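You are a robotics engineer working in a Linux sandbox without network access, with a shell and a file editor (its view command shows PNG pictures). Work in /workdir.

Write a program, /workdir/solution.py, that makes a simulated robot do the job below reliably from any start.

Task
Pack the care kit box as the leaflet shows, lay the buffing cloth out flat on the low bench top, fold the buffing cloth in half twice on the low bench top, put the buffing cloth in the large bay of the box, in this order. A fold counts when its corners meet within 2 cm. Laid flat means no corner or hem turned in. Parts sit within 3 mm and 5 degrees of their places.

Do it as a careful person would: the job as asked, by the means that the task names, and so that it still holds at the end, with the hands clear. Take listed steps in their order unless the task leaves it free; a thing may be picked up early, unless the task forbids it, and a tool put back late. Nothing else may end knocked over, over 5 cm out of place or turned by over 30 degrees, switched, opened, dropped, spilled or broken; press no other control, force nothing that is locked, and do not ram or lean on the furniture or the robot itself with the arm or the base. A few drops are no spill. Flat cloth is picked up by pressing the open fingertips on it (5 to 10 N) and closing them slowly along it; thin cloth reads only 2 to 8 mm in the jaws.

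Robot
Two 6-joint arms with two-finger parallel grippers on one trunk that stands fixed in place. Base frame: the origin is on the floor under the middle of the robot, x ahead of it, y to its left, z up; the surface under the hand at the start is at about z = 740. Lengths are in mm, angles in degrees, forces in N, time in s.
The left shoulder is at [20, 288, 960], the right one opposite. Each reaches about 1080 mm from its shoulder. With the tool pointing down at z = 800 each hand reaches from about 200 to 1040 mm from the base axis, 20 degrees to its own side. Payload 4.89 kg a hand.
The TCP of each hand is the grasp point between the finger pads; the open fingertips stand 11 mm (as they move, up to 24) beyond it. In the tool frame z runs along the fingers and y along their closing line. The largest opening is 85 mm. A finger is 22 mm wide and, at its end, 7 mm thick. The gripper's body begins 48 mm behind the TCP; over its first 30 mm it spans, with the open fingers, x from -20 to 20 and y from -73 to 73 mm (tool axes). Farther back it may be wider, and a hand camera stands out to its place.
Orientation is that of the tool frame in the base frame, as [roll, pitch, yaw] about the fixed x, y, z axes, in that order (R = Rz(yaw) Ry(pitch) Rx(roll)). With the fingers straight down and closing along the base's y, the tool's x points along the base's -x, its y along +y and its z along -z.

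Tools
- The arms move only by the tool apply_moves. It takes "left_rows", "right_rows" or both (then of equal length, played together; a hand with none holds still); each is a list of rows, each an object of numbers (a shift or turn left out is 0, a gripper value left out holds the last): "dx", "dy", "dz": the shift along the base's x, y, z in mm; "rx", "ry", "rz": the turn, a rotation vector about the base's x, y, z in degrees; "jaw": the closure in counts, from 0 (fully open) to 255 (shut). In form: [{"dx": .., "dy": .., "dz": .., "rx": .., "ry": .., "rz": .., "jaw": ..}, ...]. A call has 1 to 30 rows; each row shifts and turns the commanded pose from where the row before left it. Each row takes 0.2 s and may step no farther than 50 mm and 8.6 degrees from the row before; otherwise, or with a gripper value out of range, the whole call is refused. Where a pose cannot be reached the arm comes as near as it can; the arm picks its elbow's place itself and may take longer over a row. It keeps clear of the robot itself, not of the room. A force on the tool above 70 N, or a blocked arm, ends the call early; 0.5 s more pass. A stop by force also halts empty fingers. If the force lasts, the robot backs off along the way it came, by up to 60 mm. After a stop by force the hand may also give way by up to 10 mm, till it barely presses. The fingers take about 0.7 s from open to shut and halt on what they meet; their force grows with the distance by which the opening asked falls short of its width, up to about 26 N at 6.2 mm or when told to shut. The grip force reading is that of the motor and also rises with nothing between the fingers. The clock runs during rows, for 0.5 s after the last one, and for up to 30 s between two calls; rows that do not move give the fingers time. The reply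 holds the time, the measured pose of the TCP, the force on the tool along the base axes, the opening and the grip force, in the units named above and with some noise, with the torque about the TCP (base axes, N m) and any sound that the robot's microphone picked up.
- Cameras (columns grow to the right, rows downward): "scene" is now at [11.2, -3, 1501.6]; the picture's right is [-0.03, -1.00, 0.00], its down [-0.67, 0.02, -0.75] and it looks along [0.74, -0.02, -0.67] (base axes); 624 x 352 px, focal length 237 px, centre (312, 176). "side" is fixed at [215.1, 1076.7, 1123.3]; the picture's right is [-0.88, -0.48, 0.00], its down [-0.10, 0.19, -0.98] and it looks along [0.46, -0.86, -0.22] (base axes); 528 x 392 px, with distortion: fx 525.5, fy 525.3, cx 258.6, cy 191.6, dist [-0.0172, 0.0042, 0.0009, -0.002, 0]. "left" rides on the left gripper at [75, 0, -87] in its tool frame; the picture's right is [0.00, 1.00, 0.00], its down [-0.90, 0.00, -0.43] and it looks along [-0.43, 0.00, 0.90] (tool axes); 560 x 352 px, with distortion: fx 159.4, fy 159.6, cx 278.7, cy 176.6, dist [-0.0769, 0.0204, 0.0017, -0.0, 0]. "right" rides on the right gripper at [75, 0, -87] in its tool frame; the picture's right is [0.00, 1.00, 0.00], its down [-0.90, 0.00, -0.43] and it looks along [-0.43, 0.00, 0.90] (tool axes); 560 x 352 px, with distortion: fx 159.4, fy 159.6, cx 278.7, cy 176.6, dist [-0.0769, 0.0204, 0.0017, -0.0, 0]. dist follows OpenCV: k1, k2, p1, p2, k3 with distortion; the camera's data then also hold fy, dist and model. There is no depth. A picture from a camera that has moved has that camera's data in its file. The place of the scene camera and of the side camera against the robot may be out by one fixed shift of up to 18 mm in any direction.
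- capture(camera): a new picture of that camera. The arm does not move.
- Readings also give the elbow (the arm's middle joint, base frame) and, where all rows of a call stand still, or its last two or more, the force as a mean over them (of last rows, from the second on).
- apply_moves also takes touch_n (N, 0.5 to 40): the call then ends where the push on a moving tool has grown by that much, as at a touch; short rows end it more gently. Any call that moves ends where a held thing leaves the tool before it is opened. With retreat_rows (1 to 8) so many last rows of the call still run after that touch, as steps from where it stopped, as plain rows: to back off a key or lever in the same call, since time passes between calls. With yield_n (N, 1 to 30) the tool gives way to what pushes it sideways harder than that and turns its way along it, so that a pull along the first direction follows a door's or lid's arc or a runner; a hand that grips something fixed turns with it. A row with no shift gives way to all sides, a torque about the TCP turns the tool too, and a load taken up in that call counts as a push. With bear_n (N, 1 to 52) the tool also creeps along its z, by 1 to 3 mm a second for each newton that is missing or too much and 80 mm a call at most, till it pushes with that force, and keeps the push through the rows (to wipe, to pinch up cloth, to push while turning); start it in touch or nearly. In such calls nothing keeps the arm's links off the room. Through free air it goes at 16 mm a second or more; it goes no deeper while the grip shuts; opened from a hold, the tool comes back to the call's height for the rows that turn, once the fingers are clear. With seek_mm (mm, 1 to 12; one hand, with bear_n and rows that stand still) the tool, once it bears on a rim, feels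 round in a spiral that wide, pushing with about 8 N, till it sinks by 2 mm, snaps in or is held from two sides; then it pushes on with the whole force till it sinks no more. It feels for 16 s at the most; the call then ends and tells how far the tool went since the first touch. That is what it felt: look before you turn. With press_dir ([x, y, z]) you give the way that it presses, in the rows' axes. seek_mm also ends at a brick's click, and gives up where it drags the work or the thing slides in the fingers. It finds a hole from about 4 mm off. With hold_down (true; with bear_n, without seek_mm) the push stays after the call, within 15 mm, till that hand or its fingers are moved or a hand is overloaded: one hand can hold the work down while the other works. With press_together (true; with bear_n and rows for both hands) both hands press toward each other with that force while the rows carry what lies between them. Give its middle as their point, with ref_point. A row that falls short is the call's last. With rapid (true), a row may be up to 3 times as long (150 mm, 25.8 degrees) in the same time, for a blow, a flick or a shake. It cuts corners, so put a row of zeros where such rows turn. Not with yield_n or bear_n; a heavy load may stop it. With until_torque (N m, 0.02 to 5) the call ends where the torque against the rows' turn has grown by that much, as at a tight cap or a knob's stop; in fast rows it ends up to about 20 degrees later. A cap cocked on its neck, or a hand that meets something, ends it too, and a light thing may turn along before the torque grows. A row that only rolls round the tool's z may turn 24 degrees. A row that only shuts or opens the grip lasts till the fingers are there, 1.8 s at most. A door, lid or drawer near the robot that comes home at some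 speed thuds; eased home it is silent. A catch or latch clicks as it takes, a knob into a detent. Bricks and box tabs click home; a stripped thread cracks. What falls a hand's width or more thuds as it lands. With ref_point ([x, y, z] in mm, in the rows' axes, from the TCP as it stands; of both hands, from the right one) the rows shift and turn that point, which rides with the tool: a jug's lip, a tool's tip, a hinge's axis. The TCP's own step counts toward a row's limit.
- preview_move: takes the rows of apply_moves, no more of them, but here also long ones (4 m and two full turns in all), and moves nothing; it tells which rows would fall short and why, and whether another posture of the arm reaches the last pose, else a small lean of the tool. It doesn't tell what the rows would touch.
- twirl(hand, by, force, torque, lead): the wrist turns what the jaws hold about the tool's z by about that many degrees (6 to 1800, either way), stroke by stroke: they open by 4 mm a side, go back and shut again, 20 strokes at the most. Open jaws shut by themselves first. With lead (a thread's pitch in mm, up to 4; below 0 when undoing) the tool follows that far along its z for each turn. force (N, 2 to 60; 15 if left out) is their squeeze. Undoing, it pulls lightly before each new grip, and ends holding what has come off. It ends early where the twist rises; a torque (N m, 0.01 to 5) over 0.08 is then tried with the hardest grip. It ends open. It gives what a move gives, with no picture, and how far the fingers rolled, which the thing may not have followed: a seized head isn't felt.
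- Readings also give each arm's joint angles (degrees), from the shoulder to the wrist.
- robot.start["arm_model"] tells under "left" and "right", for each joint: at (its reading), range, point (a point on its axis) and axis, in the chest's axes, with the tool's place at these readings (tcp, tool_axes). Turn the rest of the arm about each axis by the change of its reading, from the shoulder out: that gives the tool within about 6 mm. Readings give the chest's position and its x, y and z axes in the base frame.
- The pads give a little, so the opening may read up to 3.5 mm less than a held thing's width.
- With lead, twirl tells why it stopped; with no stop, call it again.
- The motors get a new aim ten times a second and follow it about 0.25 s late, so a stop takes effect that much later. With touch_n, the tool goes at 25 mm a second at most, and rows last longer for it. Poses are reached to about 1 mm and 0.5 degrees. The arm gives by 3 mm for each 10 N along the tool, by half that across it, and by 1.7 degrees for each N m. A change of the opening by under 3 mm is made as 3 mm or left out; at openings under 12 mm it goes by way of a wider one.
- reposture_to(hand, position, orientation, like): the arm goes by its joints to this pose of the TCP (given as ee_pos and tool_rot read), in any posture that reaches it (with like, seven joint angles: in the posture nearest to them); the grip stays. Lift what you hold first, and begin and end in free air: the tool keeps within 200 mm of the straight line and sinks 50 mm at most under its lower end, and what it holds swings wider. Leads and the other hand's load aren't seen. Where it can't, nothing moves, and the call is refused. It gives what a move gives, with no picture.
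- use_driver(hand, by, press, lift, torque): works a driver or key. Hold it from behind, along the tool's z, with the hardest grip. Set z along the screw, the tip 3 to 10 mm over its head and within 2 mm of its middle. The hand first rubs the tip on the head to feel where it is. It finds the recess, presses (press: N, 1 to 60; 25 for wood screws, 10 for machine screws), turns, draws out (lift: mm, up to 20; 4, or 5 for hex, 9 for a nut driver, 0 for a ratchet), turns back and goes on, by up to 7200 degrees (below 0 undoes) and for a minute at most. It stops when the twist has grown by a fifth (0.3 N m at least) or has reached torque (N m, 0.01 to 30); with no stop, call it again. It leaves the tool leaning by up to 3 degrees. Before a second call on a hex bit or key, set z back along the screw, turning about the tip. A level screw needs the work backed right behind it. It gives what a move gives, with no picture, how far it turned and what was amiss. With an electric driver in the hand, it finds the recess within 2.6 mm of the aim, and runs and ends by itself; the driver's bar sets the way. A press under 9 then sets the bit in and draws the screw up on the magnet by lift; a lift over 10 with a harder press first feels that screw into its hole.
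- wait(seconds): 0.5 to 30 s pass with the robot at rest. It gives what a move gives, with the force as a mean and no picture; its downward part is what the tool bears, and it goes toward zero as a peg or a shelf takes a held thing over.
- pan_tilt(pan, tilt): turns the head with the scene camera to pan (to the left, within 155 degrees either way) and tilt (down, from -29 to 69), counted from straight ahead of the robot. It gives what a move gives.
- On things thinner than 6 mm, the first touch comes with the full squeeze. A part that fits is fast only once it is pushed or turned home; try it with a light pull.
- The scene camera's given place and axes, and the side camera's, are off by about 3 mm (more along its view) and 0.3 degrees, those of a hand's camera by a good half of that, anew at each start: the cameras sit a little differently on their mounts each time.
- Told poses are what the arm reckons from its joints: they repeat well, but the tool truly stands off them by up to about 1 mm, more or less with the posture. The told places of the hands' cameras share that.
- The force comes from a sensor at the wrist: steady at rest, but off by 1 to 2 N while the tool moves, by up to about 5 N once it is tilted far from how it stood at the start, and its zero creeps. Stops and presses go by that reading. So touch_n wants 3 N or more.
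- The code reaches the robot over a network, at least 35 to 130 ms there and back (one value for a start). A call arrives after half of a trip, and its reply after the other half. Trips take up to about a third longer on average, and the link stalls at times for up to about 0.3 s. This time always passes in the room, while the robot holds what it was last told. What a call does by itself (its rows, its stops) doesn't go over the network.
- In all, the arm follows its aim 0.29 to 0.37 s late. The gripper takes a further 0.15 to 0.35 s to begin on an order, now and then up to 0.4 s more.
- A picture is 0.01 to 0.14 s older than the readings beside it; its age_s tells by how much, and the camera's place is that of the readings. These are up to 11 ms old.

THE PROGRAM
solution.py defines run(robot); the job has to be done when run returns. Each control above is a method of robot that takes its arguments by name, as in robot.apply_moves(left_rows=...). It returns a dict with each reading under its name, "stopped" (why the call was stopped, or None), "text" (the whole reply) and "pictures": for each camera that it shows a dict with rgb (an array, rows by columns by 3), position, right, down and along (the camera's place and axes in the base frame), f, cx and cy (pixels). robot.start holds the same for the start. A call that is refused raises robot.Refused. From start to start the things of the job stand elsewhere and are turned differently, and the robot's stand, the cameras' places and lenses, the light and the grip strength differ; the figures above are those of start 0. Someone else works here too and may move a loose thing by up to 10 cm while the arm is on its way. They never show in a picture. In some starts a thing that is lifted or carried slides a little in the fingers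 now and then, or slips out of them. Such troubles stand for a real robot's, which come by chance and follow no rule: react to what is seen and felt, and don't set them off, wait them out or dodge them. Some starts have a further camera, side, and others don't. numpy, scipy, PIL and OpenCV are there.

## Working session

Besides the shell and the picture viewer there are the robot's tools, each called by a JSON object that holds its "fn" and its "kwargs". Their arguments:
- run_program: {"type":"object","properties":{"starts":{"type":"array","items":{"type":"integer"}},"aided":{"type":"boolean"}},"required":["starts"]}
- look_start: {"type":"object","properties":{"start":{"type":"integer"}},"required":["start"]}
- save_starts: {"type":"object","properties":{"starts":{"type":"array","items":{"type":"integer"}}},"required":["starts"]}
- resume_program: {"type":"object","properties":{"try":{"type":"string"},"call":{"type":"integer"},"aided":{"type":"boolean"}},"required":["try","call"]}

Start 0 reads:
time_s: 0.0
left_ee_pos: [633.5, 104.4, 1021.2]
left_tool_rot: [180.0, 0.0, 180.0]
left_ft_force: [0.0, 0.0, 0.0]
left_ft_torque: [0.0, 0.0, 0.0]
left_opening: 85.1
left_finger_force: 0.2
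left_joint angles: [17.0, 22.0, 0.0, 81.4, 103.4, 90.0, 17.0]
left_elbow: [210.0, 367.0, 1354.1]
right_ee_pos: [592.7, -410.5, 984.4]
right_tool_rot: [179.9, -0.1, -179.9]
right_ft_force: [0.0, 0.0, 0.0]
right_ft_torque: [0.0, 0.0, 0.0]
right_opening: 85.1
right_finger_force: 0.0
right_joint angles: [-13.6, 7.6, 0.0, 105.7, 113.1, 89.9, -13.6]
right_elbow: [116.2, -426.1, 1380.9]
chest position: [-0.1, -0.1, 960.3]
chest axes: [[1.0, 0.0, 0.0], [0.0, 1.0, 0.0], [0.0, 0.0, 1.0]]
head pan, tilt: [-1.8, 41.8]
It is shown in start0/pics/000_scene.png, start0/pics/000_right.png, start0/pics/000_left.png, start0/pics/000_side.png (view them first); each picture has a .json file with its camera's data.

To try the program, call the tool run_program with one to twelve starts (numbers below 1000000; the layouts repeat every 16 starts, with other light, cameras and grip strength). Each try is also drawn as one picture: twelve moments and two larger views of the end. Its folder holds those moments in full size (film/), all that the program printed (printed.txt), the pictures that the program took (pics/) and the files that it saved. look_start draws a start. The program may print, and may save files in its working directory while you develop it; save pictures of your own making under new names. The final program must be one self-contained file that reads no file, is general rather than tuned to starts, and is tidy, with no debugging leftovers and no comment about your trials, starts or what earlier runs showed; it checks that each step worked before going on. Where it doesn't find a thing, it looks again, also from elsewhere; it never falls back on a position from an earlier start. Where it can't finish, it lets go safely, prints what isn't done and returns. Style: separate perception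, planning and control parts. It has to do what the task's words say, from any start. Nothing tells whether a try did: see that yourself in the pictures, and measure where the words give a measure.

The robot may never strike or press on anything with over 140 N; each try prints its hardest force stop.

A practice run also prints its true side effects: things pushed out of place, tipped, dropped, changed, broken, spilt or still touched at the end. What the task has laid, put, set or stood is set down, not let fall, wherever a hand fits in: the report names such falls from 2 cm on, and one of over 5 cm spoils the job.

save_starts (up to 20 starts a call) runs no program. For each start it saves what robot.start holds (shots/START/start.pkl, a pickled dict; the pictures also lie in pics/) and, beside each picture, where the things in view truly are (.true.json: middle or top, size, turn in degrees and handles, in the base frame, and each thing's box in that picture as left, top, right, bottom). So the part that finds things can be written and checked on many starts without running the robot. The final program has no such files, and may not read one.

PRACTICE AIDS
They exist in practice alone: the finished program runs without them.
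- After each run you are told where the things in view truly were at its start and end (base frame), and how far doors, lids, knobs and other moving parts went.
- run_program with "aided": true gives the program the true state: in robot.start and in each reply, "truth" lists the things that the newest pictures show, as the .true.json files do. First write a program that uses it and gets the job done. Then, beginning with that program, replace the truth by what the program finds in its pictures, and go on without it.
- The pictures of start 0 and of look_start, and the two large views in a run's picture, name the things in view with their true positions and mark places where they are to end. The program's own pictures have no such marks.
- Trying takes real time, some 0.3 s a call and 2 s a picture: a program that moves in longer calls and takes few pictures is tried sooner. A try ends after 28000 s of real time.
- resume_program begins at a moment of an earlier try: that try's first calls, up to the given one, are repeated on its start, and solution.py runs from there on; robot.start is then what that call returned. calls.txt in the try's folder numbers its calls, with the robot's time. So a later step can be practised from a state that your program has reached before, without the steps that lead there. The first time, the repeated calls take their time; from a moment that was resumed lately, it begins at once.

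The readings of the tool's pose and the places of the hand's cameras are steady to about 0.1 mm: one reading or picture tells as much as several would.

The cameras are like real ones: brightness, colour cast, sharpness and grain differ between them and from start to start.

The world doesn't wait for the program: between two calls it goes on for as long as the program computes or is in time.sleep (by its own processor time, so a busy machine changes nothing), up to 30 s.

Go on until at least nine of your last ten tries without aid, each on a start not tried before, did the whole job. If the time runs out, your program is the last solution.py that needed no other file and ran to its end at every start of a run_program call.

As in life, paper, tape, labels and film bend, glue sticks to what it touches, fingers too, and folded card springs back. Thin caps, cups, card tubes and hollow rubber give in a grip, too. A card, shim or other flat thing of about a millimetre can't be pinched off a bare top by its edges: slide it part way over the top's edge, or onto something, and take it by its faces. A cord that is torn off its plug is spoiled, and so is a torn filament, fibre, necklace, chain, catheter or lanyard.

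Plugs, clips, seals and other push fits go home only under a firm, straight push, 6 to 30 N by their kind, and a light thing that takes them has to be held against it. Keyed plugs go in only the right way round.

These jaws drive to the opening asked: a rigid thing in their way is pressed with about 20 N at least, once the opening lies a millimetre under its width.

```bash
cd /workdir; ls -laR . | head -60; cat start0/pics/*.json | head -200
```

```text
.:
total 16
drwxr-xr-x  4 agent agent 4096 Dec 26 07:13 .
drwxr-xr-x 22 root  root  4096 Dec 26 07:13 ..
drwxr-xr-x  2 agent agent 4096 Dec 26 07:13 pics
drwxr-xr-x  3 agent agent 4096 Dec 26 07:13 start0

./pics:
total 8
drwxr-xr-x 2 agent agent 4096 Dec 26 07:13 .
drwxr-xr-x 4 agent agent 4096 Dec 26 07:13 ..

./start0:
total 12
drwxr-xr-x 3 agent agent 4096 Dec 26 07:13 .
drwxr-xr-x 4 agent agent 4096 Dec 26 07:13 ..
drwxr-xr-x 2 agent agent 4096 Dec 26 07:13 pics

./start0/pics:
total 1244
drwxr-xr-x 2 agent agent   4096 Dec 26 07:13 .
drwxr-xr-x 3 agent agent   4096 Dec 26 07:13 ..
-rw-r--r-- 1 agent agent    271 Jan  1  1970 000_left.json
-rw-r--r-- 1 agent agent 296895 Jan  1  1970 000_left.png
-rw-r--r-- 1 agent agent    269 Jan  1  1970 000_right.json
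-rw-r--r-- 1 agent agent 263400 Jan  1  1970 000_right.png
-rw-r--r-- 1 agent agent    194 Jan  1  1970 000_scene.json
-rw-r--r-- 1 agent agent 376289 Jan  1  1970 000_scene.png
-rw-r--r-- 1 agent agent    276 Jan  1  1970 000_side.json
-rw-r--r-- 1 agent agent 304514 Jan  1  1970 000_side.png
{"position": [558.7, 104.7, 1107.3], "right": [-0.0002, 1.0, -0.0008], "down": [0.9026, 0.0005, 0.4304], "along": [0.4304, -0.0005, -0.9026], "f": 159.4, "cx": 278.7, "cy": 176.6, "fy": 159.6, "dist": [-0.0769, 0.0204, 0.0017, -0.0, 0], "model": "radial", "age_s": 0.043}{"position": [518.1, -411.3, 1071.7], "right": [-0.0014, 1.0, 0.0014], "down": [0.9034, 0.0007, 0.4289], "along": [0.4289, 0.0018, -0.9034], "f": 159.4, "cx": 278.7, "cy": 176.6, "fy": 159.6, "dist": [-0.0769, 0.0204, 0.0017, -0.0, 0], "model": "radial", "age_s": 0.05}{"position": [11.2, -3.0, 1501.6], "right": [-0.0313, -0.9995, 0.0], "down": [-0.6663, 0.0209, -0.7454], "along": [0.745, -0.0233, -0.6667], "f": 236.6, "cx": 312.0, "cy": 176.0, "age_s": 0.047}{"position": [215.1, 1076.7, 1123.3], "right": [-0.8796, -0.4756, 0.0], "down": [-0.1023, 0.1892, -0.9766], "along": [0.4645, -0.8591, -0.2151], "f": 525.5, "cx": 258.6, "cy": 191.6, "fy": 525.3, "dist": [-0.0172, 0.0042, 0.0009, -0.002, 0], "model": "radial", "age_s": 0.097}
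```

View /workdir/start0/pics/000_scene.png

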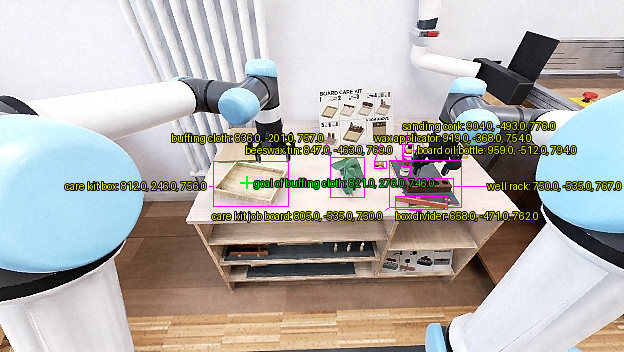

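View /workdir/start0/pics/000_right.png

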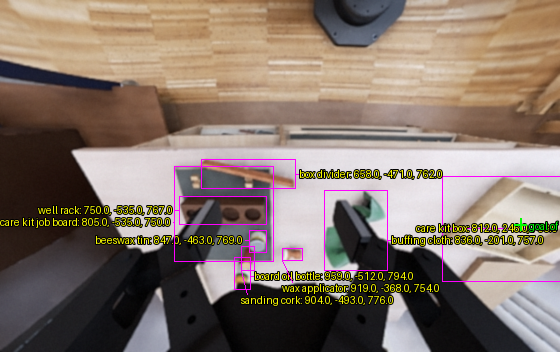

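View /workdir/start0/pics/000_left.png

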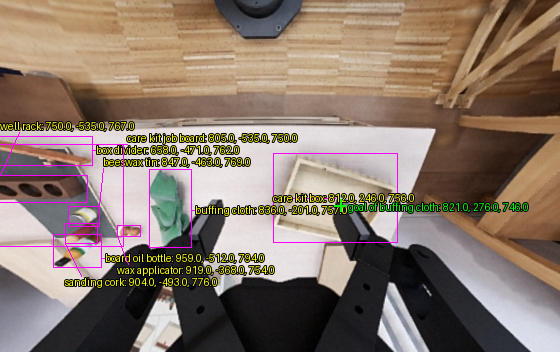

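View /workdir/start0/pics/000_side.png

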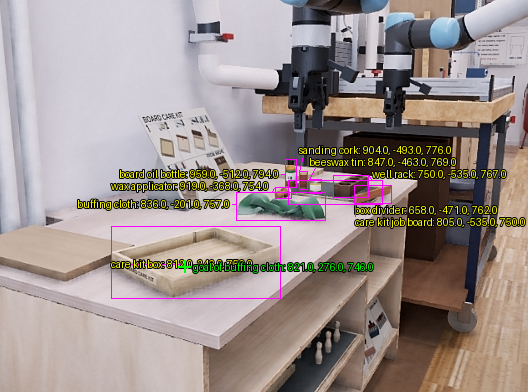

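{"fn": "save_starts", "kwargs": {"starts": [0,1,2,3,4,5,6,7,8,9,10,11,12,13,14,15]}}

```text
shots/0: start.pkl, pics/000_scene.true.json, pics/000_right.true.json, pics/000_left.true.json, pics/000_side.true.json
shots/1: start.pkl, pics/000_scene.true.json, pics/000_right.true.json, pics/000_left.true.json, pics/000_side.true.json
shots/2: start.pkl, pics/000_scene.true.json, pics/000_right.true.json, pics/000_left.true.json, pics/000_side.true.json
shots/3: start.pkl, pics/000_scene.true.json, pics/000_right.true.json, pics/000_left.true.json, pics/000_side.true.json
shots/4: start.pkl, pics/000_scene.true.json, pics/000_right.true.json, pics/000_left.true.json, pics/000_side.true.json
shots/5: start.pkl, pics/000_scene.true.json, pics/000_right.true.json, pics/000_left.true.json, pics/000_side.true.json
shots/6: start.pkl, pics/000_scene.true.json, pics/000_right.true.json, pics/000_left.true.json, pics/000_side.true.json
shots/7: start.pkl, pics/000_scene.true.json, pics/000_right.true.json, pics/000_left.true.json, pics/000_side.true.json
shots/8: start.pkl, pics/000_scene.true.json, pics/000_right.true.json, pics/000_left.true.json, pics/000_side.true.json
shots/9: start.pkl, pics/000_scene.true.json, pics/000_right.true.json, pics/000_left.true.json, pics/000_side.true.json
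shots/10: start.pkl, pics/000_scene.true.json, pics/000_right.true.json, pics/000_left.true.json, pics/000_side.true.json
shots/11: start.pkl, pics/000_scene.true.json, pics/000_right.true.json, pics/000_left.true.json, pics/000_side.true.json
shots/12: start.pkl, pics/000_scene.true.json, pics/000_right.true.json, pics/000_left.true.json, pics/000_side.true.json
shots/13: start.pkl, pics/000_scene.true.json, pics/000_right.true.json, pics/000_left.true.json, pics/000_side.true.json
shots/14: start.pkl, pics/000_scene.true.json, pics/000_right.true.json, pics/000_left.true.json, pics/000_side.true.json
shots/15: start.pkl, pics/000_scene.true.json, pics/000_right.true.json, pics/000_left.true.json, pics/000_side.true.json
```

```bash
cd /workdir; nproc; free -g; python3 -c "import numpy, scipy, cv2, PIL, sys; print(sys.version, numpy.__version__, scipy.__version__, cv2.__version__)"; pip list 2>/dev/null | head -50
```

```text
2
               total        used        free      shared  buff/cache   available
Mem:               3           0           3           0           0           3
Swap:              0           0           0
3.13.15 (main, Aug  5 2026, 12:25:43) [GCC 15.3.0] 2.3.5 1.16.1 4.12.0
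```

```bash
cd /workdir; ls -R shots/0; cat shots/0/pics/000_scene.true.json; echo; python3 -c "
import pickle
d=pickle.load(open('shots/0/start.pkl','rb'))
for k,v in d.items():
    if k=='pictures':
        for c,p in v.items(): print(c,{a:(b if a!='rgb' else b.shape) for a,b in p.items()})
    else: print(k,':',v)
"
```

```text
shots/0:
pics
start.pkl

shots/0/pics:
000_left.json
000_left.png
000_left.true.json
000_right.json
000_right.png
000_right.true.json
000_scene.json
000_scene.png
000_scene.true.json
000_side.json
000_side.png
000_side.true.json
{"time_s": 0.0, "things": [{"name": "care kit box", "centre": [812.0, 246.0, 756.0], "size": [208.0, 270.0, 32.0], "yaw": 163.0, "tilt": 0, "foot_top_z": [740.0, 772.0], "box": [213, 161, 288, 206]}, {"name": "box divider", "centre": [658.0, -471.0, 762.0], "size": [197.0, 8.0, 26.0], "yaw": -105.0, "tilt": 0, "foot_top_z": [749.0, 775.0], "box": [395, 196, 447, 209]}, {"name": "well rack", "centre": [750.0, -535.0, 767.0], "size": [189.0, 52.0, 36.0], "yaw": -90.0, "tilt": 0, "foot_top_z": [749.0, 785.0], "box": [403, 178, 453, 193]}, {"name": "board oil bottle", "centre": [959.0, -512.0, 794.0], "size": [36.0, 36.0, 90.0], "yaw": 79.0, "tilt": 0, "foot_top_z": [749.0, 839.0], "box": [402, 144, 413, 161]}, {"name": "beeswax tin", "centre": [847.0, -463.0, 769.0], "size": [40.0, 40.0, 40.0], "yaw": 2.0, "tilt": 0, "foot_top_z": [749.0, 789.0], "box": [399, 166, 410, 177]}, {"name": "wax applicator", "centre": [919.0, -368.0, 754.0], "size": [32.0, 32.0, 54.0], "yaw": 153.0, "tilt": 95, "foot_top_z": [733.0, 776.0], "box": [374, 161, 386, 168]}, {"name": "sanding cork", "centre": [904.0, -493.0, 776.0], "size": [26.0, 26.0, 55.0], "yaw": -40.0, "tilt": 0, "foot_top_z": [749.0, 804.0], "box": [403, 156, 411, 167]}, {"name":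 "buffing cloth", "centre": [836.0, -201.0, 757.0], "corners": [[938.0, -119.0, 741.0], [712.0, -199.0, 756.0], [710.0, -202.0, 743.0], [954.0, -247.0, 778.0]], "top_z": 799.0, "own_corners": [[710.0, -202.0, 743.0], [812.0, -231.0, 741.0], [938.0, -119.0, 741.0], [830.0, -276.0, 741.0]], "lies_open": 0.27, "box": [330, 157, 364, 197]}, {"name": "low bench top", "top": [1010.0, -200.0, 740.0], "size": [1340.0, 780.0], "yaw": -90.0}, {"name": "large bay of the box", "top": [821.0, 276.0, 746.0], "size": [188.0, 188.0], "yaw": 163.0}, {"name": "care kit job board", "centre": [805.0, -535.0, 750.0], "size": [220.0, 310.0, 20.0], "yaw": -90.0, "tilt": 0, "foot_top_z": [740.0, 760.0], "box": [389, 160, 461, 207]}]}
stopped : None
text : time_s: 0.0
left_ee_pos: [633.5, 104.4, 1021.2]
left_tool_rot: [180.0, 0.0, 180.0]
left_ft_force: [0.0, 0.0, 0.0]
left_ft_torque: [0.0, 0.0, 0.0]
left_opening: 85.1
left_finger_force: 0.2
left_joint angles: [17.0, 22.0, 0.0, 81.4, 103.4, 90.0, 17.0]
left_elbow: [210.0, 367.0, 1354.1]
right_ee_pos: [592.7, -410.5, 984.4]
right_tool_rot: [179.9, -0.1, -179.9]
right_ft_force: [0.0, 0.0, 0.0]
right_ft_torque: [0.0, 0.0, 0.0]
right_opening: 85.1
right_finger_force: 0.0
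right_joint angles: [-13.6, 7.6, 0.0, 105.7, 113.1, 89.9, -13.6]
right_elbow: [116.2, -426.1, 1380.9]
chest position: [-0.1, -0.1, 960.3]
chest axes: [[1.0, 0.0, 0.0], [0.0, 1.0, 0.0], [0.0, 0.0, 1.0]]
head pan, tilt: [-1.8, 41.8]
time_s : 0.0
left_ee_pos : [633.5, 104.4, 1021.2]
left_tool_rot : [180.0, 0.0, 180.0]
left_ft_force : [0.0, 0.0, 0.0]
left_ft_torque : [0.0, 0.0, 0.0]
left_opening : 85.1
left_finger_force : 0.2
left_joint angles : [17.0, 22.0, 0.0, 81.4, 103.4, 90.0, 17.0]
left_elbow : [210.0, 367.0, 1354.1]
right_ee_pos : [592.7, -410.5, 984.4]
right_tool_rot : [179.9, -0.1, -179.9]
right_ft_force : [0.0, 0.0, 0.0]
right_ft_torque : [0.0, 0.0, 0.0]
right_opening : 85.1
right_finger_force : 0.0
right_joint angles : [-13.6, 7.6, 0.0, 105.7, 113.1, 89.9, -13.6]
right_elbow : [116.2, -426.1, 1380.9]
chest position : [-0.1, -0.1, 960.3]
chest axes : [[1.0, 0.0, 0.0], [0.0, 1.0, 0.0], [0.0, 0.0, 1.0]]
head pan, tilt : [-1.8, 41.8]
scene {'position': array([  11.2,   -3. , 1501.6]), 'right': array([-0.0313, -0.9995,  0.    ]), 'down': array([-0.6663,  0.0209, -0.7454]), 'along': array([ 0.745 , -0.0233, -0.6667]), 'f': 236.6, 'cx': 312.0, 'cy': 176.0, 'age_s': 0.047, 'rgb': (352, 624, 3)}
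right {'position': array([ 518.1, -411.3, 1071.7]), 'right': array([-0.0014,  1.    ,  0.0014]), 'down': array([9.034e-01, 7.000e-04, 4.289e-01]), 'along': array([ 0.4289,  0.0018, -0.9034]), 'f': 159.4, 'cx': 278.7, 'cy': 176.6, 'fy': 159.6, 'dist': array([-0.0769,  0.0204,  0.0017, -0.    ,  0.    ]), 'model': 'radial', 'age_s': 0.05, 'rgb': (352, 560, 3)}
left {'position': array([ 558.7,  104.7, 1107.3]), 'right': array([-2.e-04,  1.e+00, -8.e-04]), 'down': array([9.026e-01, 5.000e-04, 4.304e-01]), 'along': array([ 4.304e-01, -5.000e-04, -9.026e-01]), 'f': 159.4, 'cx': 278.7, 'cy': 176.6, 'fy': 159.6, 'dist': array([-0.0769,  0.0204,  0.0017, -0.    ,  0.    ]), 'model': 'radial', 'age_s': 0.043, 'rgb': (352, 560, 3)}
side {'position': array([ 215.1, 1076.7, 1123.3]), 'right': array([-0.8796, -0.4756,  0.    ]), 'down': array([-0.1023,  0.1892, -0.9766]), 'along': array([ 0.4645, -0.8591, -0.2151]), 'f': 525.5, 'cx': 258.6, 'cy': 191.6, 'fy': 525.3, 'dist': array([-0.0172,  0.0042,  0.0009, -0.002 ,  0.    ]), 'model': 'radial', 'age_s': 0.097, 'rgb': (392, 528, 3)}
arm_model : {'left': {'at': [16.99, 21.99, 0.0, 81.42, 103.44, 89.98, 17.0], 'range': [[-170.0, 170.0], [-95.0, 112.0], [0.0, 0.0], [2.0, 164.0], [-66.0, 273.0], [-170.0, 170.0], [-175.0, 175.0]], 'point': [[60.0, 420.0, 0.0], [19.7, 288.0, 0.0], [19.7, 288.0, 0.0], [210.2, 366.8, 394.1], [574.8, 255.4, 303.2], [537.7, 133.9, 303.2], [633.4, 104.6, 203.2]], 'axis': [[0.0, 0.0, -1.0], [0.2922, 0.9564, 0.0], [0.0, 0.0, 0.0], [0.2922, 0.9564, 0.0], [-0.2922, -0.9564, 0.0], [0.9564, -0.2922, 0.0006], [-0.0005, 0.0005, 1.0]], 'slides': [False, False, False, False, False, False, False], 'tcp': [633.5, 104.6, 61.2], 'tool_axes': [[-1.0, -0.0002, -0.0005], [-0.0002, 1.0, -0.0005], [0.0005, -0.0005, -1.0]]}, 'right':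 {'at': [-13.56, 7.56, 0.0, 105.68, 113.14, 89.93, -13.64], 'range': [[-170.0, 170.0], [-95.0, 112.0], [0.0, 0.0], [2.0, 164.0], [-66.0, 273.0], [-170.0, 170.0], [-175.0, 175.0]], 'point': [[60.0, -420.0, 0.0], [92.4, -285.9, 0.0], [92.4, -285.9, 0.0], [116.0, -426.3, 421.3], [466.1, -510.8, 266.6], [495.9, -387.3, 266.6], [593.0, -410.6, 166.4]], 'axis': [[0.0, 0.0, 1.0], [0.2345, 0.9721, 0.0], [0.0, 0.0, 0.0], [0.2345, 0.9721, 0.0], [-0.2345, -0.9721, 0.0], [-0.9721, 0.2345, 0.0018], [-0.0015, 0.0016, -1.0]], 'slides': [False, False, False, False, False, False, False], 'tcp': [592.8, -410.4, 24.4], 'tool_axes': [[-1.0, -0.0013, 0.0015], [-0.0013, 1.0, 0.0016], [-0.0015, 0.0016, -1.0]]}}
```

```bash
cd /workdir; python3 -c "
import pickle,cv2,numpy as np
for cam in ['scene']:
  ims=[]
  for s in range(16):
    d=pickle.load(open(f'shots/{s}/start.pkl','rb'))
    im=d['pictures'][cam]['rgb'][:,:,::-1].copy()
    cv2.putText(im,str(s),(5,25),0,1,(0,0,255),2)
    ims.append(im)
    print(s,im.shape,d['pictures'].keys())
  for k in range(2):
    cv2.imwrite(f'pics/m_{cam}{k}.png',np.vstack([np.hstack(ims[k*8+i*2:k*8+i*2+2]) for i in range(4)]))
"
```

```text
0 (352, 624, 3) dict_keys(['scene', 'right', 'left', 'side'])
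1 (352, 624, 3) dict_keys(['scene', 'right', 'left', 'side'])
2 (352, 624, 3) dict_keys(['scene', 'right', 'left', 'side'])
3 (352, 624, 3) dict_keys(['scene', 'right', 'left', 'side'])
4 (352, 624, 3) dict_keys(['scene', 'right', 'left', 'side'])
5 (352, 624, 3) dict_keys(['scene', 'right', 'left', 'side'])
6 (352, 624, 3) dict_keys(['scene', 'right', 'left', 'side'])
7 (352, 624, 3) dict_keys(['scene', 'right', 'left', 'side'])
8 (352, 624, 3) dict_keys(['scene', 'right', 'left', 'side'])
9 (352, 624, 3) dict_keys(['scene', 'right', 'left', 'side'])
10 (352, 624, 3) dict_keys(['scene', 'right', 'left', 'side'])
11 (352, 624, 3) dict_keys(['scene', 'right', 'left', 'side'])
12 (352, 624, 3) dict_keys(['scene', 'right', 'left', 'side'])
13 (352, 624, 3) dict_keys(['scene', 'right', 'left', 'side'])
14 (352, 624, 3) dict_keys(['scene', 'right', 'left', 'side'])
15 (352, 624, 3) dict_keys(['scene', 'right', 'left', 'side'])
```

View /workdir/pics/m_scene0.png

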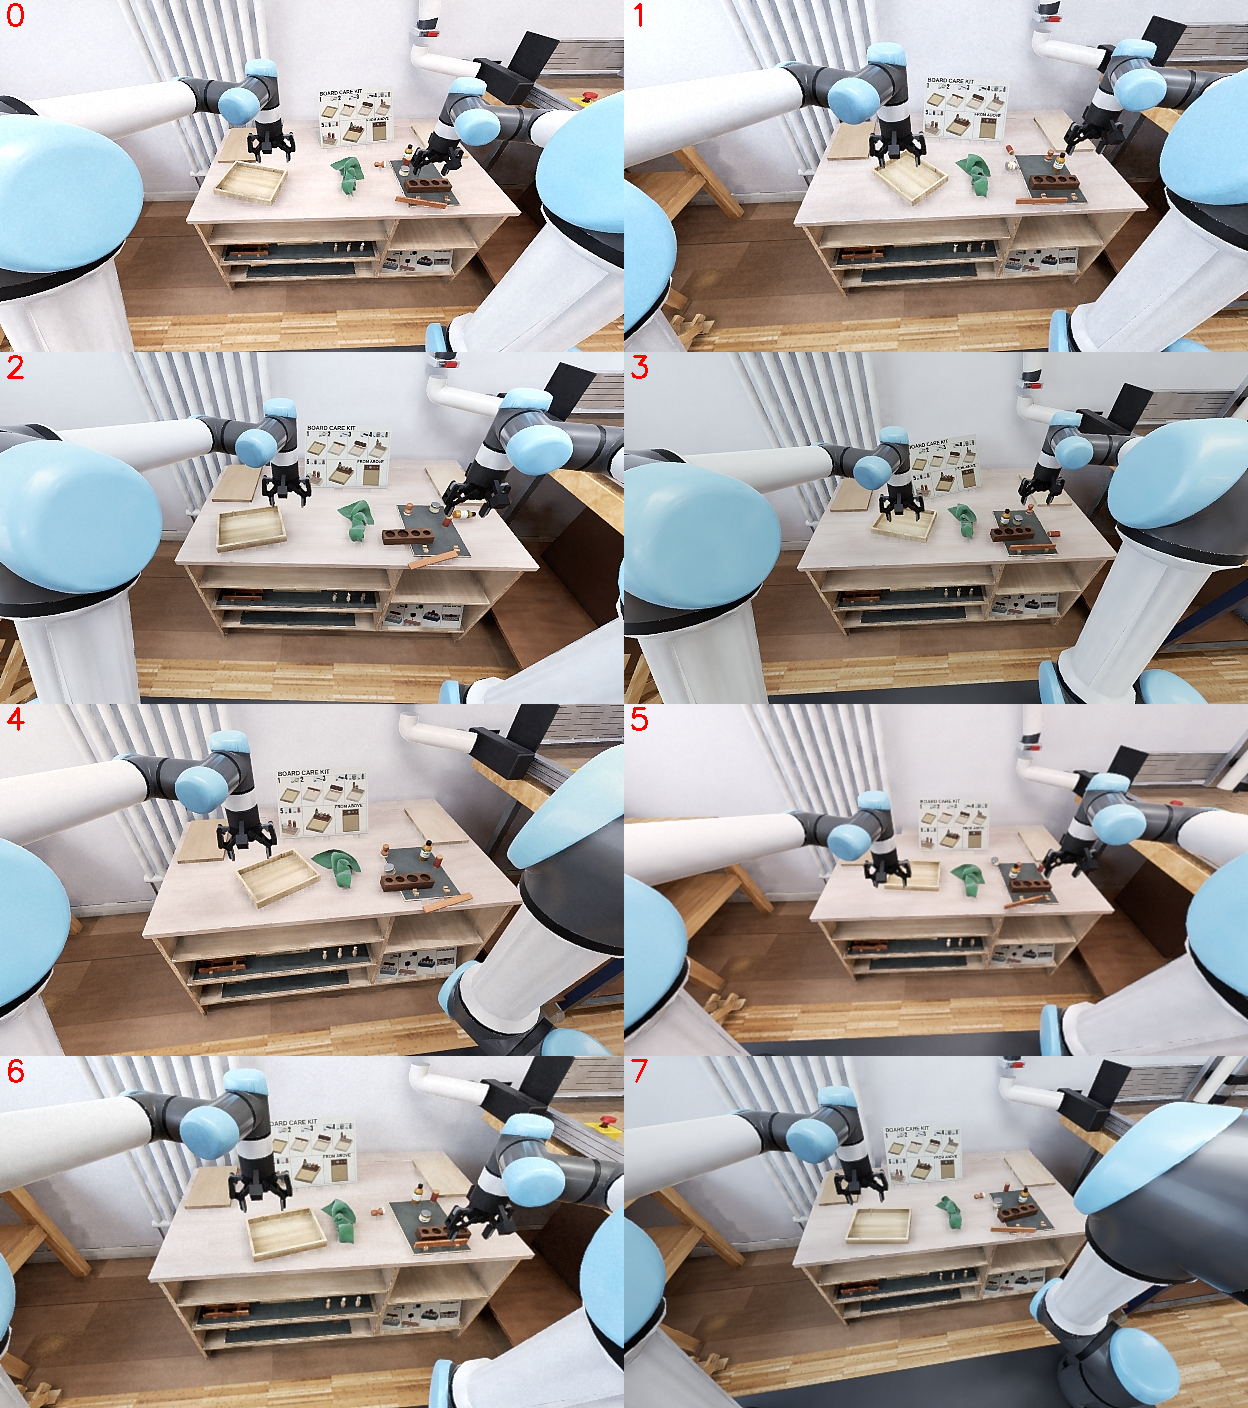

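View /workdir/pics/m_scene1.png

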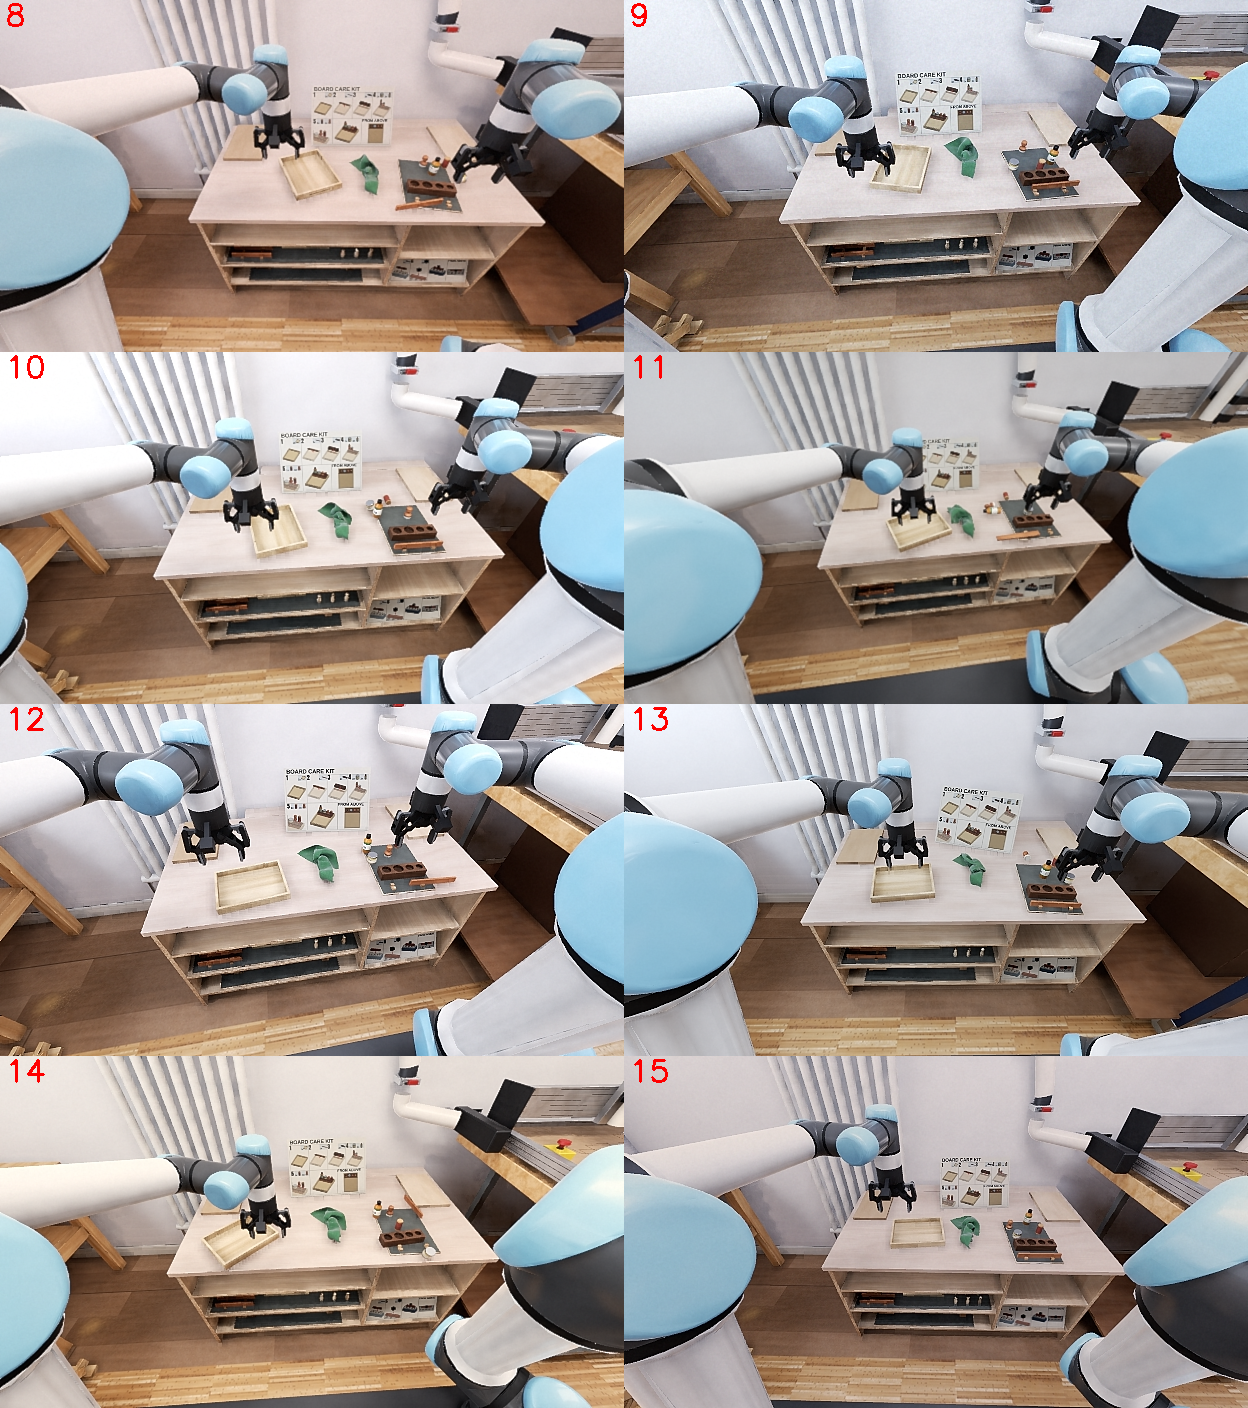

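```bash
cd /workdir; python3 -c "
import json,glob,pickle
for s in range(16):
    T={}
    for f in glob.glob(f'shots/{s}/pics/*.true.json'):
        for t in json.load(open(f))['things']: T[t['name']]=t
    d=pickle.load(open(f'shots/{s}/start.pkl','rb'))
    print('==',s,d['left_ee_pos'],d['right_ee_pos'],d['head pan, tilt'],d['chest position'])
    for n,t in T.items():
        if 'cloth' in n: print('  ',n[:12],t['centre'],t['own_corners'],t['top_z'],t['lies_open'])
        else: print('  ',n[:14],[int(v) for v in t.get('centre',t.get('top'))],[int(v) for v in t['size']],t['yaw'],t.get('tilt',''))
"
```

```text
== 0 [633.5, 104.4, 1021.2] [592.7, -410.5, 984.4] [-1.8, 41.8] [-0.1, -0.1, 960.3]
   care kit box [812, 246, 756] [208, 270, 32] 163.0 0
   box divider [658, -471, 762] [197, 8, 26] -105.0 0
   well rack [750, -535, 767] [189, 52, 36] -90.0 0
   board oil bott [959, -512, 794] [36, 36, 90] 79.0 0
   beeswax tin [847, -463, 769] [40, 40, 40] 2.0 0
   wax applicator [919, -368, 754] [32, 32, 54] 153.0 95
   sanding cork [904, -493, 776] [26, 26, 55] -40.0 0
   buffing clot [836.0, -201.0, 757.0] [[710.0, -202.0, 743.0], [812.0, -231.0, 741.0], [938.0, -119.0, 741.0], [830.0, -276.0, 741.0]] 799.0 0.27
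   low bench top [1010, -200, 740] [1340, 780] -90.0 
   large bay of t [821, 276, 746] [188, 188] 163.0 
   care kit job b [805, -535, 750] [220, 310, 20] -90.0 0
== 1 [557.7, 56.0, 1049.4] [600.1, -494.0, 1038.5] [-3.4, 42.6] [0.0, 0.0, 959.9]
   care kit box [834, 56, 756] [208, 270, 32] 132.0 0
   box divider [647, -458, 762] [197, 8, 26] -92.0 0
   well rack [740, -544, 767] [189, 52, 36] -92.0 0
   board oil bott [837, -602, 794] [36, 36, 90] -126.0 0
   beeswax tin [863, -399, 759] [40, 40, 40] 3.0 90
   wax applicator [909, -591, 776] [32, 32, 54] -44.0 0
   sanding cork [990, -432, 753] [26, 26, 55] 94.0 90
   buffing clot [812.0, -236.0, 757.0] [[689.0, -256.0, 741.0], [796.0, -256.0, 741.0], [923.0, -152.0, 741.0], [819.0, -302.0, 741.0]] 795.0 0.22
   low bench top [1010, -200, 740] [1340, 780] -90.0 
   large bay of t [857, 77, 746] [188, 188] 132.0 
   care kit job b [795, -546, 750] [220, 310, 20] -92.0 0
== 2 [641.0, 88.6, 998.3] [548.0, -404.2, 1048.4] [1.5, 43.7] [0.0, 0.0, 960.1]
   care kit box [787, 272, 756] [208, 270, 32] 15.0 0
   box divider [630, -441, 749] [197, 8, 26] 107.0 102
   well rack [733, -365, 766] [189, 52, 36] -91.0 5
   board oil bott [887, -659, 757] [36, 36, 90] 2.0 90
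   beeswax tin [915, -533, 769] [40, 40, 40] -25.0 0
   wax applicator [898, -411, 776] [32, 32, 54] -57.0 0
   sanding cork [818, -551, 776] [26, 26, 55] 16.0 0
   buffing clot [825.0, -179.0, 758.0] [[716.0, -192.0, 741.0], [812.0, -205.0, 741.0], [925.0, -95.0, 741.0], [829.0, -255.0, 741.0]] 795.0 0.26
   low bench top [1010, -150, 740] [1340, 780] -90.0 
   large bay of t [795, 242, 746] [188, 188] 15.0 
   care kit job b [805, -485, 750] [220, 310, 20] -90.0 0
== 3 [616.9, 75.7, 982.2] [667.0, -404.8, 1001.8] [-3.1, 42.4] [-0.2, 0.0, 960.1]
   care kit box [863, 101, 756] [208, 270, 32] 163.0 0
   box divider [657, -458, 765] [197, 8, 26] -90.0 0
   well rack [741, -392, 767] [189, 52, 36] -86.0 0
   board oil bott [827, -380, 794] [36, 36, 90] 50.0 0
   beeswax tin [830, -444, 769] [40, 40, 40] -6.0 0
   wax applicator [909, -534, 776] [32, 32, 54] 166.0 0
   sanding cork [746, -596, 753] [26, 26, 55] 180.0 90
   buffing clot [849.0, -192.0, 758.0] [[732.0, -212.0, 741.0], [841.0, -217.0, 741.0], [972.0, -114.0, 741.0], [828.0, -244.0, 773.0]] 804.0 0.2
   low bench top [1010, -150, 740] [1340, 780] -90.0 
   large bay of t [872, 130, 746] [188, 188] 163.0 
   care kit job b [782, -458, 750] [220, 310, 20] -90.0 0
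== 4 [611.4, 84.1, 1033.7] [344.6, -696.3, 985.8] [-6.6, 42.7] [0.0, 0.1, 959.9]
   care kit box [831, 30, 756] [208, 270, 32] -153.0 0
   box divider [624, -576, 747] [197, 8, 26] -78.0 102
   well rack [725, -455, 767] [189, 52, 36] 90.0 0
   board oil bott [873, -588, 794] [36, 36, 90] -90.0 0
   beeswax tin [799, -413, 766] [40, 40, 40] -38.0 23
   wax applicator [916, -430, 776] [32, 32, 54] 26.0 0
   sanding cork [818, -619, 776] [26, 26, 55] -45.0 0
   buffing clot [846.0, -225.0, 757.0] [[738.0, -248.0, 741.0], [847.0, -235.0, 741.0], [934.0, -113.0, 746.0], [830.0, -309.0, 741.0]] 792.0 0.28
   low bench top [1010, -200, 740] [1340, 780] -90.0 
   large bay of t [817, 58, 746] [188, 188] -153.0 
== 5 [544.2, 133.9, 995.8] [530.9, -427.3, 1034.1] [-2.0, 42.1] [-0.1, 0.0, 960.1]
   care kit box [870, 84, 756] [208, 270, 32] -6.0 0
   box divider [652, -421, 762] [197, 8, 26] -75.0 0
   well rack [750, -485, 767] [189, 52, 36] -90.0 0
   board oil bott [827, -424, 794] [36, 36, 90] 119.0 0
   beeswax tin [953, -364, 766] [40, 40, 40] -157.0 23
   wax applicator [891, -470, 776] [32, 32, 54] 179.0 0
   sanding cork [878, -590, 776] [26, 26, 55] -117.0 0
   buffing clot [809.0, -201.0, 758.0] [[701.0, -221.0, 741.0], [802.0, -199.0, 741.0], [902.0, -105.0, 741.0], [800.0, -280.0, 741.0]] 792.0 0.26
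   low bench top [1010, -150, 740] [1340, 780] -90.0 
   large bay of t [867, 53, 746] [188, 188] -6.0 
   care kit job b [805, -485, 750] [220, 310, 20] -90.0 0
== 6 [557.1, 61.2, 1058.3] [481.8, -459.5, 992.6] [-4.5, 43.2] [-0.1, 0.0, 959.9]
   care kit box [782, 24, 756] [208, 270, 32] 12.0 0
   box divider [669, -543, 765] [197, 8, 26] -89.0 0
   well rack [714, -568, 767] [189, 52, 36] 90.0 0
   board oil bott [938, -548, 794] [36, 36, 90] -9.0 0
   beeswax tin [814, -538, 769] [40, 40, 40] 119.0 0
   wax applicator [874, -361, 754] [32, 32, 54] 10.0 95
   sanding cork [937, -627, 776] [26, 26, 55] -27.0 0
   buffing clot [822.0, -204.0, 760.0] [[710.0, -232.0, 741.0], [809.0, -236.0, 741.0], [927.0, -127.0, 741.0], [797.0, -251.0, 768.0]] 806.0 0.2
   low bench top [1010, -200, 740] [1340, 780] -90.0 
   large bay of t [789, -6, 746] [188, 188] 12.0 
   care kit job b [794, -540, 750] [220, 310, 20] -89.0 0
== 7 [581.9, 116.6, 1048.8] [346.7, -688.9, 1046.6] [-8.6, 46.3] [-0.1, -0.1, 960.0]
   care kit box [771, 127, 756] [208, 270, 32] -8.0 0
   box divider [647, -459, 762] [197, 8, 26] 79.0 0
   well rack [747, -521, 767] [189, 52, 36] -80.0 0
   board oil bott [833, -581, 794] [36, 36, 90] 79.0 0
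   beeswax tin [829, -450, 769] [40, 40, 40] 158.0 0
   wax applicator [916, -381, 754] [32, 32, 54] 3.0 95
   sanding cork [941, -538, 776] [26, 26, 55] -114.0 0
   buffing clot [802.0, -215.0, 757.0] [[697.0, -238.0, 741.0], [794.0, -238.0, 741.0], [890.0, -140.0, 741.0], [781.0, -205.0, 776.0]] 793.0 0.19
   low bench top [1010, -200, 740] [1340, 780] -90.0 
   large bay of t [767, 97, 746] [188, 188] -8.0 
== 8 [618.7, 100.0, 1041.5] [468.6, -396.2, 1089.1] [0.3, 41.8] [0.0, 0.0, 960.1]
   care kit box [872, 25, 756] [208, 270, 32] -68.0 0
   box divider [676, -416, 762] [197, 8, 26] 102.0 0
   well rack [763, -489, 767] [189, 52, 36] -98.0 0
   board oil bott [878, -540, 794] [36, 36, 90] 172.0 0
   beeswax tin [837, -649, 759] [40, 40, 40] 172.0 90
   wax applicator [939, -519, 776] [32, 32, 54] 46.0 0
   sanding cork [925, -614, 776] [26, 26, 55] 93.0 0
   buffing clot [855.0, -248.0, 759.0] [[747.0, -271.0, 741.0], [837.0, -258.0, 741.0], [967.0, -172.0, 741.0], [824.0, -279.0, 781.0]] 812.0 0.19
   low bench top [1010, -200, 740] [1340, 780] -90.0 
   large bay of t [844, 13, 746] [188, 188] -68.0 
== 9 [540.8, 148.6, 1013.6] [587.5, -496.5, 1006.0] [-3.8, 43.9] [-0.1, -0.1, 960.0]
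   care kit box [859, 89, 756] [208, 270, 32] 78.0 0
   box divider [697, -520, 762] [197, 8, 26] 94.0 0
   well rack [742, -487, 767] [189, 52, 36] -86.0 0
   board oil bott [847, -562, 794] [36, 36, 90] 124.0 0
   beeswax tin [821, -384, 769] [40, 40, 40] 179.0 0
   wax applicator [941, -464, 776] [32, 32, 54] 96.0 0
   sanding cork [801, -493, 776] [26, 26, 55] -146.0 0
   buffing clot [892.0, -192.0, 759.0] [[771.0, -202.0, 745.0], [868.0, -191.0, 740.0], [1018.0, -101.0, 741.0], [854.0, -232.0, 778.0]] 821.0 0.21
   low bench top [1010, -150, 740] [1340, 780] -90.0 
   large bay of t [889, 82, 746] [188, 188] 78.0 
   care kit job b [797, -484, 750] [220, 310, 20] -86.0 0
== 10 [548.8, 112.8, 1006.6] [553.4, -461.2, 1031.3] [-4.4, 42.5] [0.0, 0.2, 960.1]
   care kit box [818, 86, 756] [208, 270, 32] 104.0 0
   box divider [665, -489, 765] [197, 8, 26] -89.0 0
   well rack [735, -489, 767] [189, 52, 36] -89.0 0
   board oil bott [876, -378, 794] [36, 36, 90] 96.0 0
   beeswax tin [936, -362, 765] [40, 40, 40] -133.0 20
   wax applicator [859, -517, 776] [32, 32, 54] 0.0 0
   sanding cork [991, -463, 753] [26, 26, 55] -92.0 90
   buffing clot [845.0, -198.0, 760.0] [[735.0, -223.0, 741.0], [832.0, -228.0, 741.0], [947.0, -107.0, 741.0], [826.0, -246.0, 745.0]] 817.0 0.19
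   low bench top [1010, -150, 740] [1340, 780] -90.0 
   large bay of t [848, 93, 746] [188, 188] 104.0 
   care kit job b [790, -488, 750] [220, 310, 20] -89.0 0
== 11 [560.2, -0.1, 997.0] [552.1, -440.8, 1023.6] [-6.6, 43.6] [-0.1, -0.0, 960.1]
   care kit box [786, -10, 756] [208, 270, 32] 20.0 0
   box divider [668, -475, 758] [197, 8, 26] 86.0 89
   well rack [750, -585, 767] [189, 52, 36] -90.0 0
   board oil bott [863, -410, 758] [36, 36, 90] -4.0 90
   beeswax tin [826, -594, 769] [40, 40, 40] 78.0 0
   wax applicator [911, -411, 755] [32, 32, 54] -169.0 95
   sanding cork [993, -537, 753] [26, 26, 55] -100.0 90
   buffing clot [818.0, -245.0, 757.0] [[681.0, -264.0, 747.0], [806.0, -286.0, 741.0], [906.0, -170.0, 741.0], [812.0, -205.0, 741.0]] 791.0 0.23
   low bench top [1010, -250, 740] [1340, 780] -90.0 
   large bay of t [797, -39, 746] [188, 188] 20.0 
   care kit job b [805, -585, 750] [220, 310, 20] -90.0 0
== 12 [546.7, 123.5, 1073.1] [538.8, -386.9, 1071.7] [-9.6, 44.3] [0.1, -0.0, 960.0]
   care kit box [767, 103, 756] [208, 270, 32] -172.0 0
   box divider [663, -614, 762] [197, 8, 26] 90.0 4
   well rack [734, -511, 767] [189, 52, 36] -91.0 0
   board oil bott [909, -418, 794] [36, 36, 90] 87.0 0
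   beeswax tin [833, -418, 769] [40, 40, 40] -146.0 0
   wax applicator [863, -504, 776] [32, 32, 54] -10.0 0
   sanding cork [915, -570, 776] [26, 26, 55] 6.0 0
   buffing clot [845.0, -203.0, 758.0] [[744.0, -231.0, 741.0], [843.0, -227.0, 741.0], [950.0, -102.0, 745.0], [819.0, -267.0, 741.0]] 789.0 0.24
   low bench top [1010, -200, 740] [1340, 780] -90.0 
   large bay of t [762, 134, 746] [188, 188] -172.0 
   care kit job b [788, -512, 750] [220, 310, 20] -92.0 0
== 13 [608.9, 97.8, 1025.2] [502.6, -384.3, 1057.9] [-0.7, 41.8] [0.0, -0.1, 960.0]
   care kit box [825, 147, 756] [208, 270, 32] 6.0 0
   box divider [671, -482, 765] [197, 8, 26] -94.0 0
   well rack [741, -488, 767] [189, 52, 36] -94.0 0
   board oil bott [860, -502, 794] [36, 36, 90] 54.0 0
   beeswax tin [822, -598, 769] [40, 40, 40] 63.0 0
   wax applicator [1019, -467, 754] [32, 32, 54] 85.0 95
   sanding cork [939, -582, 776] [26, 26, 55] 91.0 0
   buffing clot [911.0, -183.0, 758.0] [[794.0, -202.0, 743.0], [893.0, -187.0, 741.0], [1000.0, -85.0, 741.0], [877.0, -232.0, 770.0]] 789.0 0.2
   low bench top [1010, -150, 740] [1340, 780] -90.0 
   large bay of t [828, 117, 746] [188, 188] 6.0 
   care kit job b [796, -492, 750] [220, 310, 20] -94.0 0
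== 14 [552.0, 97.3, 986.0] [376.1, -666.1, 1067.2] [-3.2, 42.9] [-0.0, 0.0, 960.0]
   care kit box [781, 264, 756] [208, 270, 32] 41.0 0
   box divider [961, -585, 762] [197, 8, 26] -177.0 5
   well rack [727, -445, 767] [189, 52, 36] -83.0 0
   board oil bott [904, -379, 794] [36, 36, 90] 89.0 0
   beeswax tin [636, -527, 765] [40, 40, 40] -12.0 20
   wax applicator [912, -449, 776] [32, 32, 54] 28.0 0
   sanding cork [803, -455, 776] [26, 26, 55] 176.0 0
   buffing clot [845.0, -153.0, 758.0] [[744.0, -181.0, 741.0], [843.0, -177.0, 741.0], [950.0, -52.0, 745.0], [819.0, -217.0, 741.0]] 789.0 0.24
   low bench top [1010, -150, 740] [1340, 780] -90.0 
   large bay of t [801, 241, 746] [188, 188] 41.0 
== 15 [616.2, 147.0, 1089.4] [358.9, -669.6, 1046.5] [1.1, 39.6] [0.1, 0.1, 959.9]
   care kit box [902, 113, 756] [208, 270, 32] -175.0 0
   box divider [730, -461, 765] [197, 8, 26] -90.0 0
   well rack [800, -461, 767] [189, 52, 36] -90.0 0
   board oil bott [994, -483, 794] [36, 36, 90] -178.0 0
   beeswax tin [872, -396, 769] [40, 40, 40] -162.0 0
   wax applicator [948, -375, 776] [32, 32, 54] -30.0 0
   sanding cork [910, -520, 776] [26, 26, 55] 63.0 0
   buffing clot [916.0, -147.0, 758.0] [[793.0, -154.0, 741.0], [906.0, -176.0, 741.0], [1030.0, -59.0, 741.0], [893.0, -207.0, 741.0]] 789.0 0.28
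   low bench top [1060, -150, 740] [1340, 780] -90.0 
   large bay of t [899, 144, 746] [188, 188] -175.0 
```

```bash
mkdir -p /workdir/dev && cd /workdir && cat > dev/base0.py <<'EOF'
import numpy as np, cv2, math, pickle, time
from scipy.spatial.transform import Rotation as Rot

def rpy(a): return Rot.from_euler('xyz', a, degrees=True).as_matrix()
def rv(v): return Rot.from_rotvec(np.radians(v)).as_matrix()
DOWN = rpy([180,0,180])
class Bot:
    def __init__(s, robot):
        s.r=robot; s.last=robot.start; s.n=0
    def pose(s,h):
        return np.array(s.last[h+'_ee_pos'],float), rpy(s.last[h+'_tool_rot'])
    def rows(s,h,p,R,step=45,astep=8):
        p0,R0=s.pose(h)
        d=np.array(p,float)-p0; w=np.degrees(Rot.from_matrix(R@R0.T).as_rotvec())
        n=max(1,int(np.ceil(max(np.linalg.norm(d)/step,np.linalg.norm(w)/astep))))
        return [dict(dx=d[0]/n,dy=d[1]/n,dz=d[2]/n,rx=w[0]/n,ry=w[1]/n,rz=w[2]/n) for _ in range(n)]
    def call(s,h,rows,**k):
        s.last=s.r.apply_moves(**{h+'_rows':rows},**k)
        if s.last['stopped']: print('STOP',s.last['stopped'])
        return s.last
    def go(s,h,p,R=None,jaw=None,**k):
        if R is None: R=s.pose(h)[1]
        rows=s.rows(h,p,R,**{a:k.pop(a) for a in ('step','astep') if a in k})
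        if jaw is not None: rows[0]['jaw']=jaw
        for i in range(0,len(rows),30): s.call(h,rows[i:i+30],**k)
        return s.last
    def shot(s,cam,name=None):
        r=s.r.capture(camera=cam)
        p=r['pictures'][cam]
        if name: pickle.dump((p,r.get('truth')),open(name+'.pkl','wb'))
        return p
EOF
cat dev/base0.py - > solution.py <<'EOF'
def run(robot):
    b=Bot(robot)
    t0=time.time()
    R=rv([0,-35,0])@DOWN
    b.go('right',[700,-350,1050],DOWN)
    print(b.last['text']); print(b.last.keys(), b.last['pictures'].keys() if b.last.get('pictures') else None)
    b.go('right',[1040,-300,1000],R)
    print(b.last['text'])
    b.shot('right','leaf0')
    b.go('right',[1060,-380,960],R)
    b.shot('right','leaf1')
    b.go('right',[1060,-220,960],R)
    b.shot('right','leaf2')
    b.go('right',[850,-480,950],DOWN)
    b.shot('right','parts0')
    b.go('right',[720,-480,880],DOWN)
    b.shot('right','parts1')
    b.go('left',[850,246,880],DOWN)
    b.shot('left','box0')
    b.go('left',[900,246,830],DOWN)
    b.shot('left','box1')
    r=robot.capture(camera='scene'); print(r['text'])
    print(time.time()-t0)
EOF
```

```text
(no output)
```

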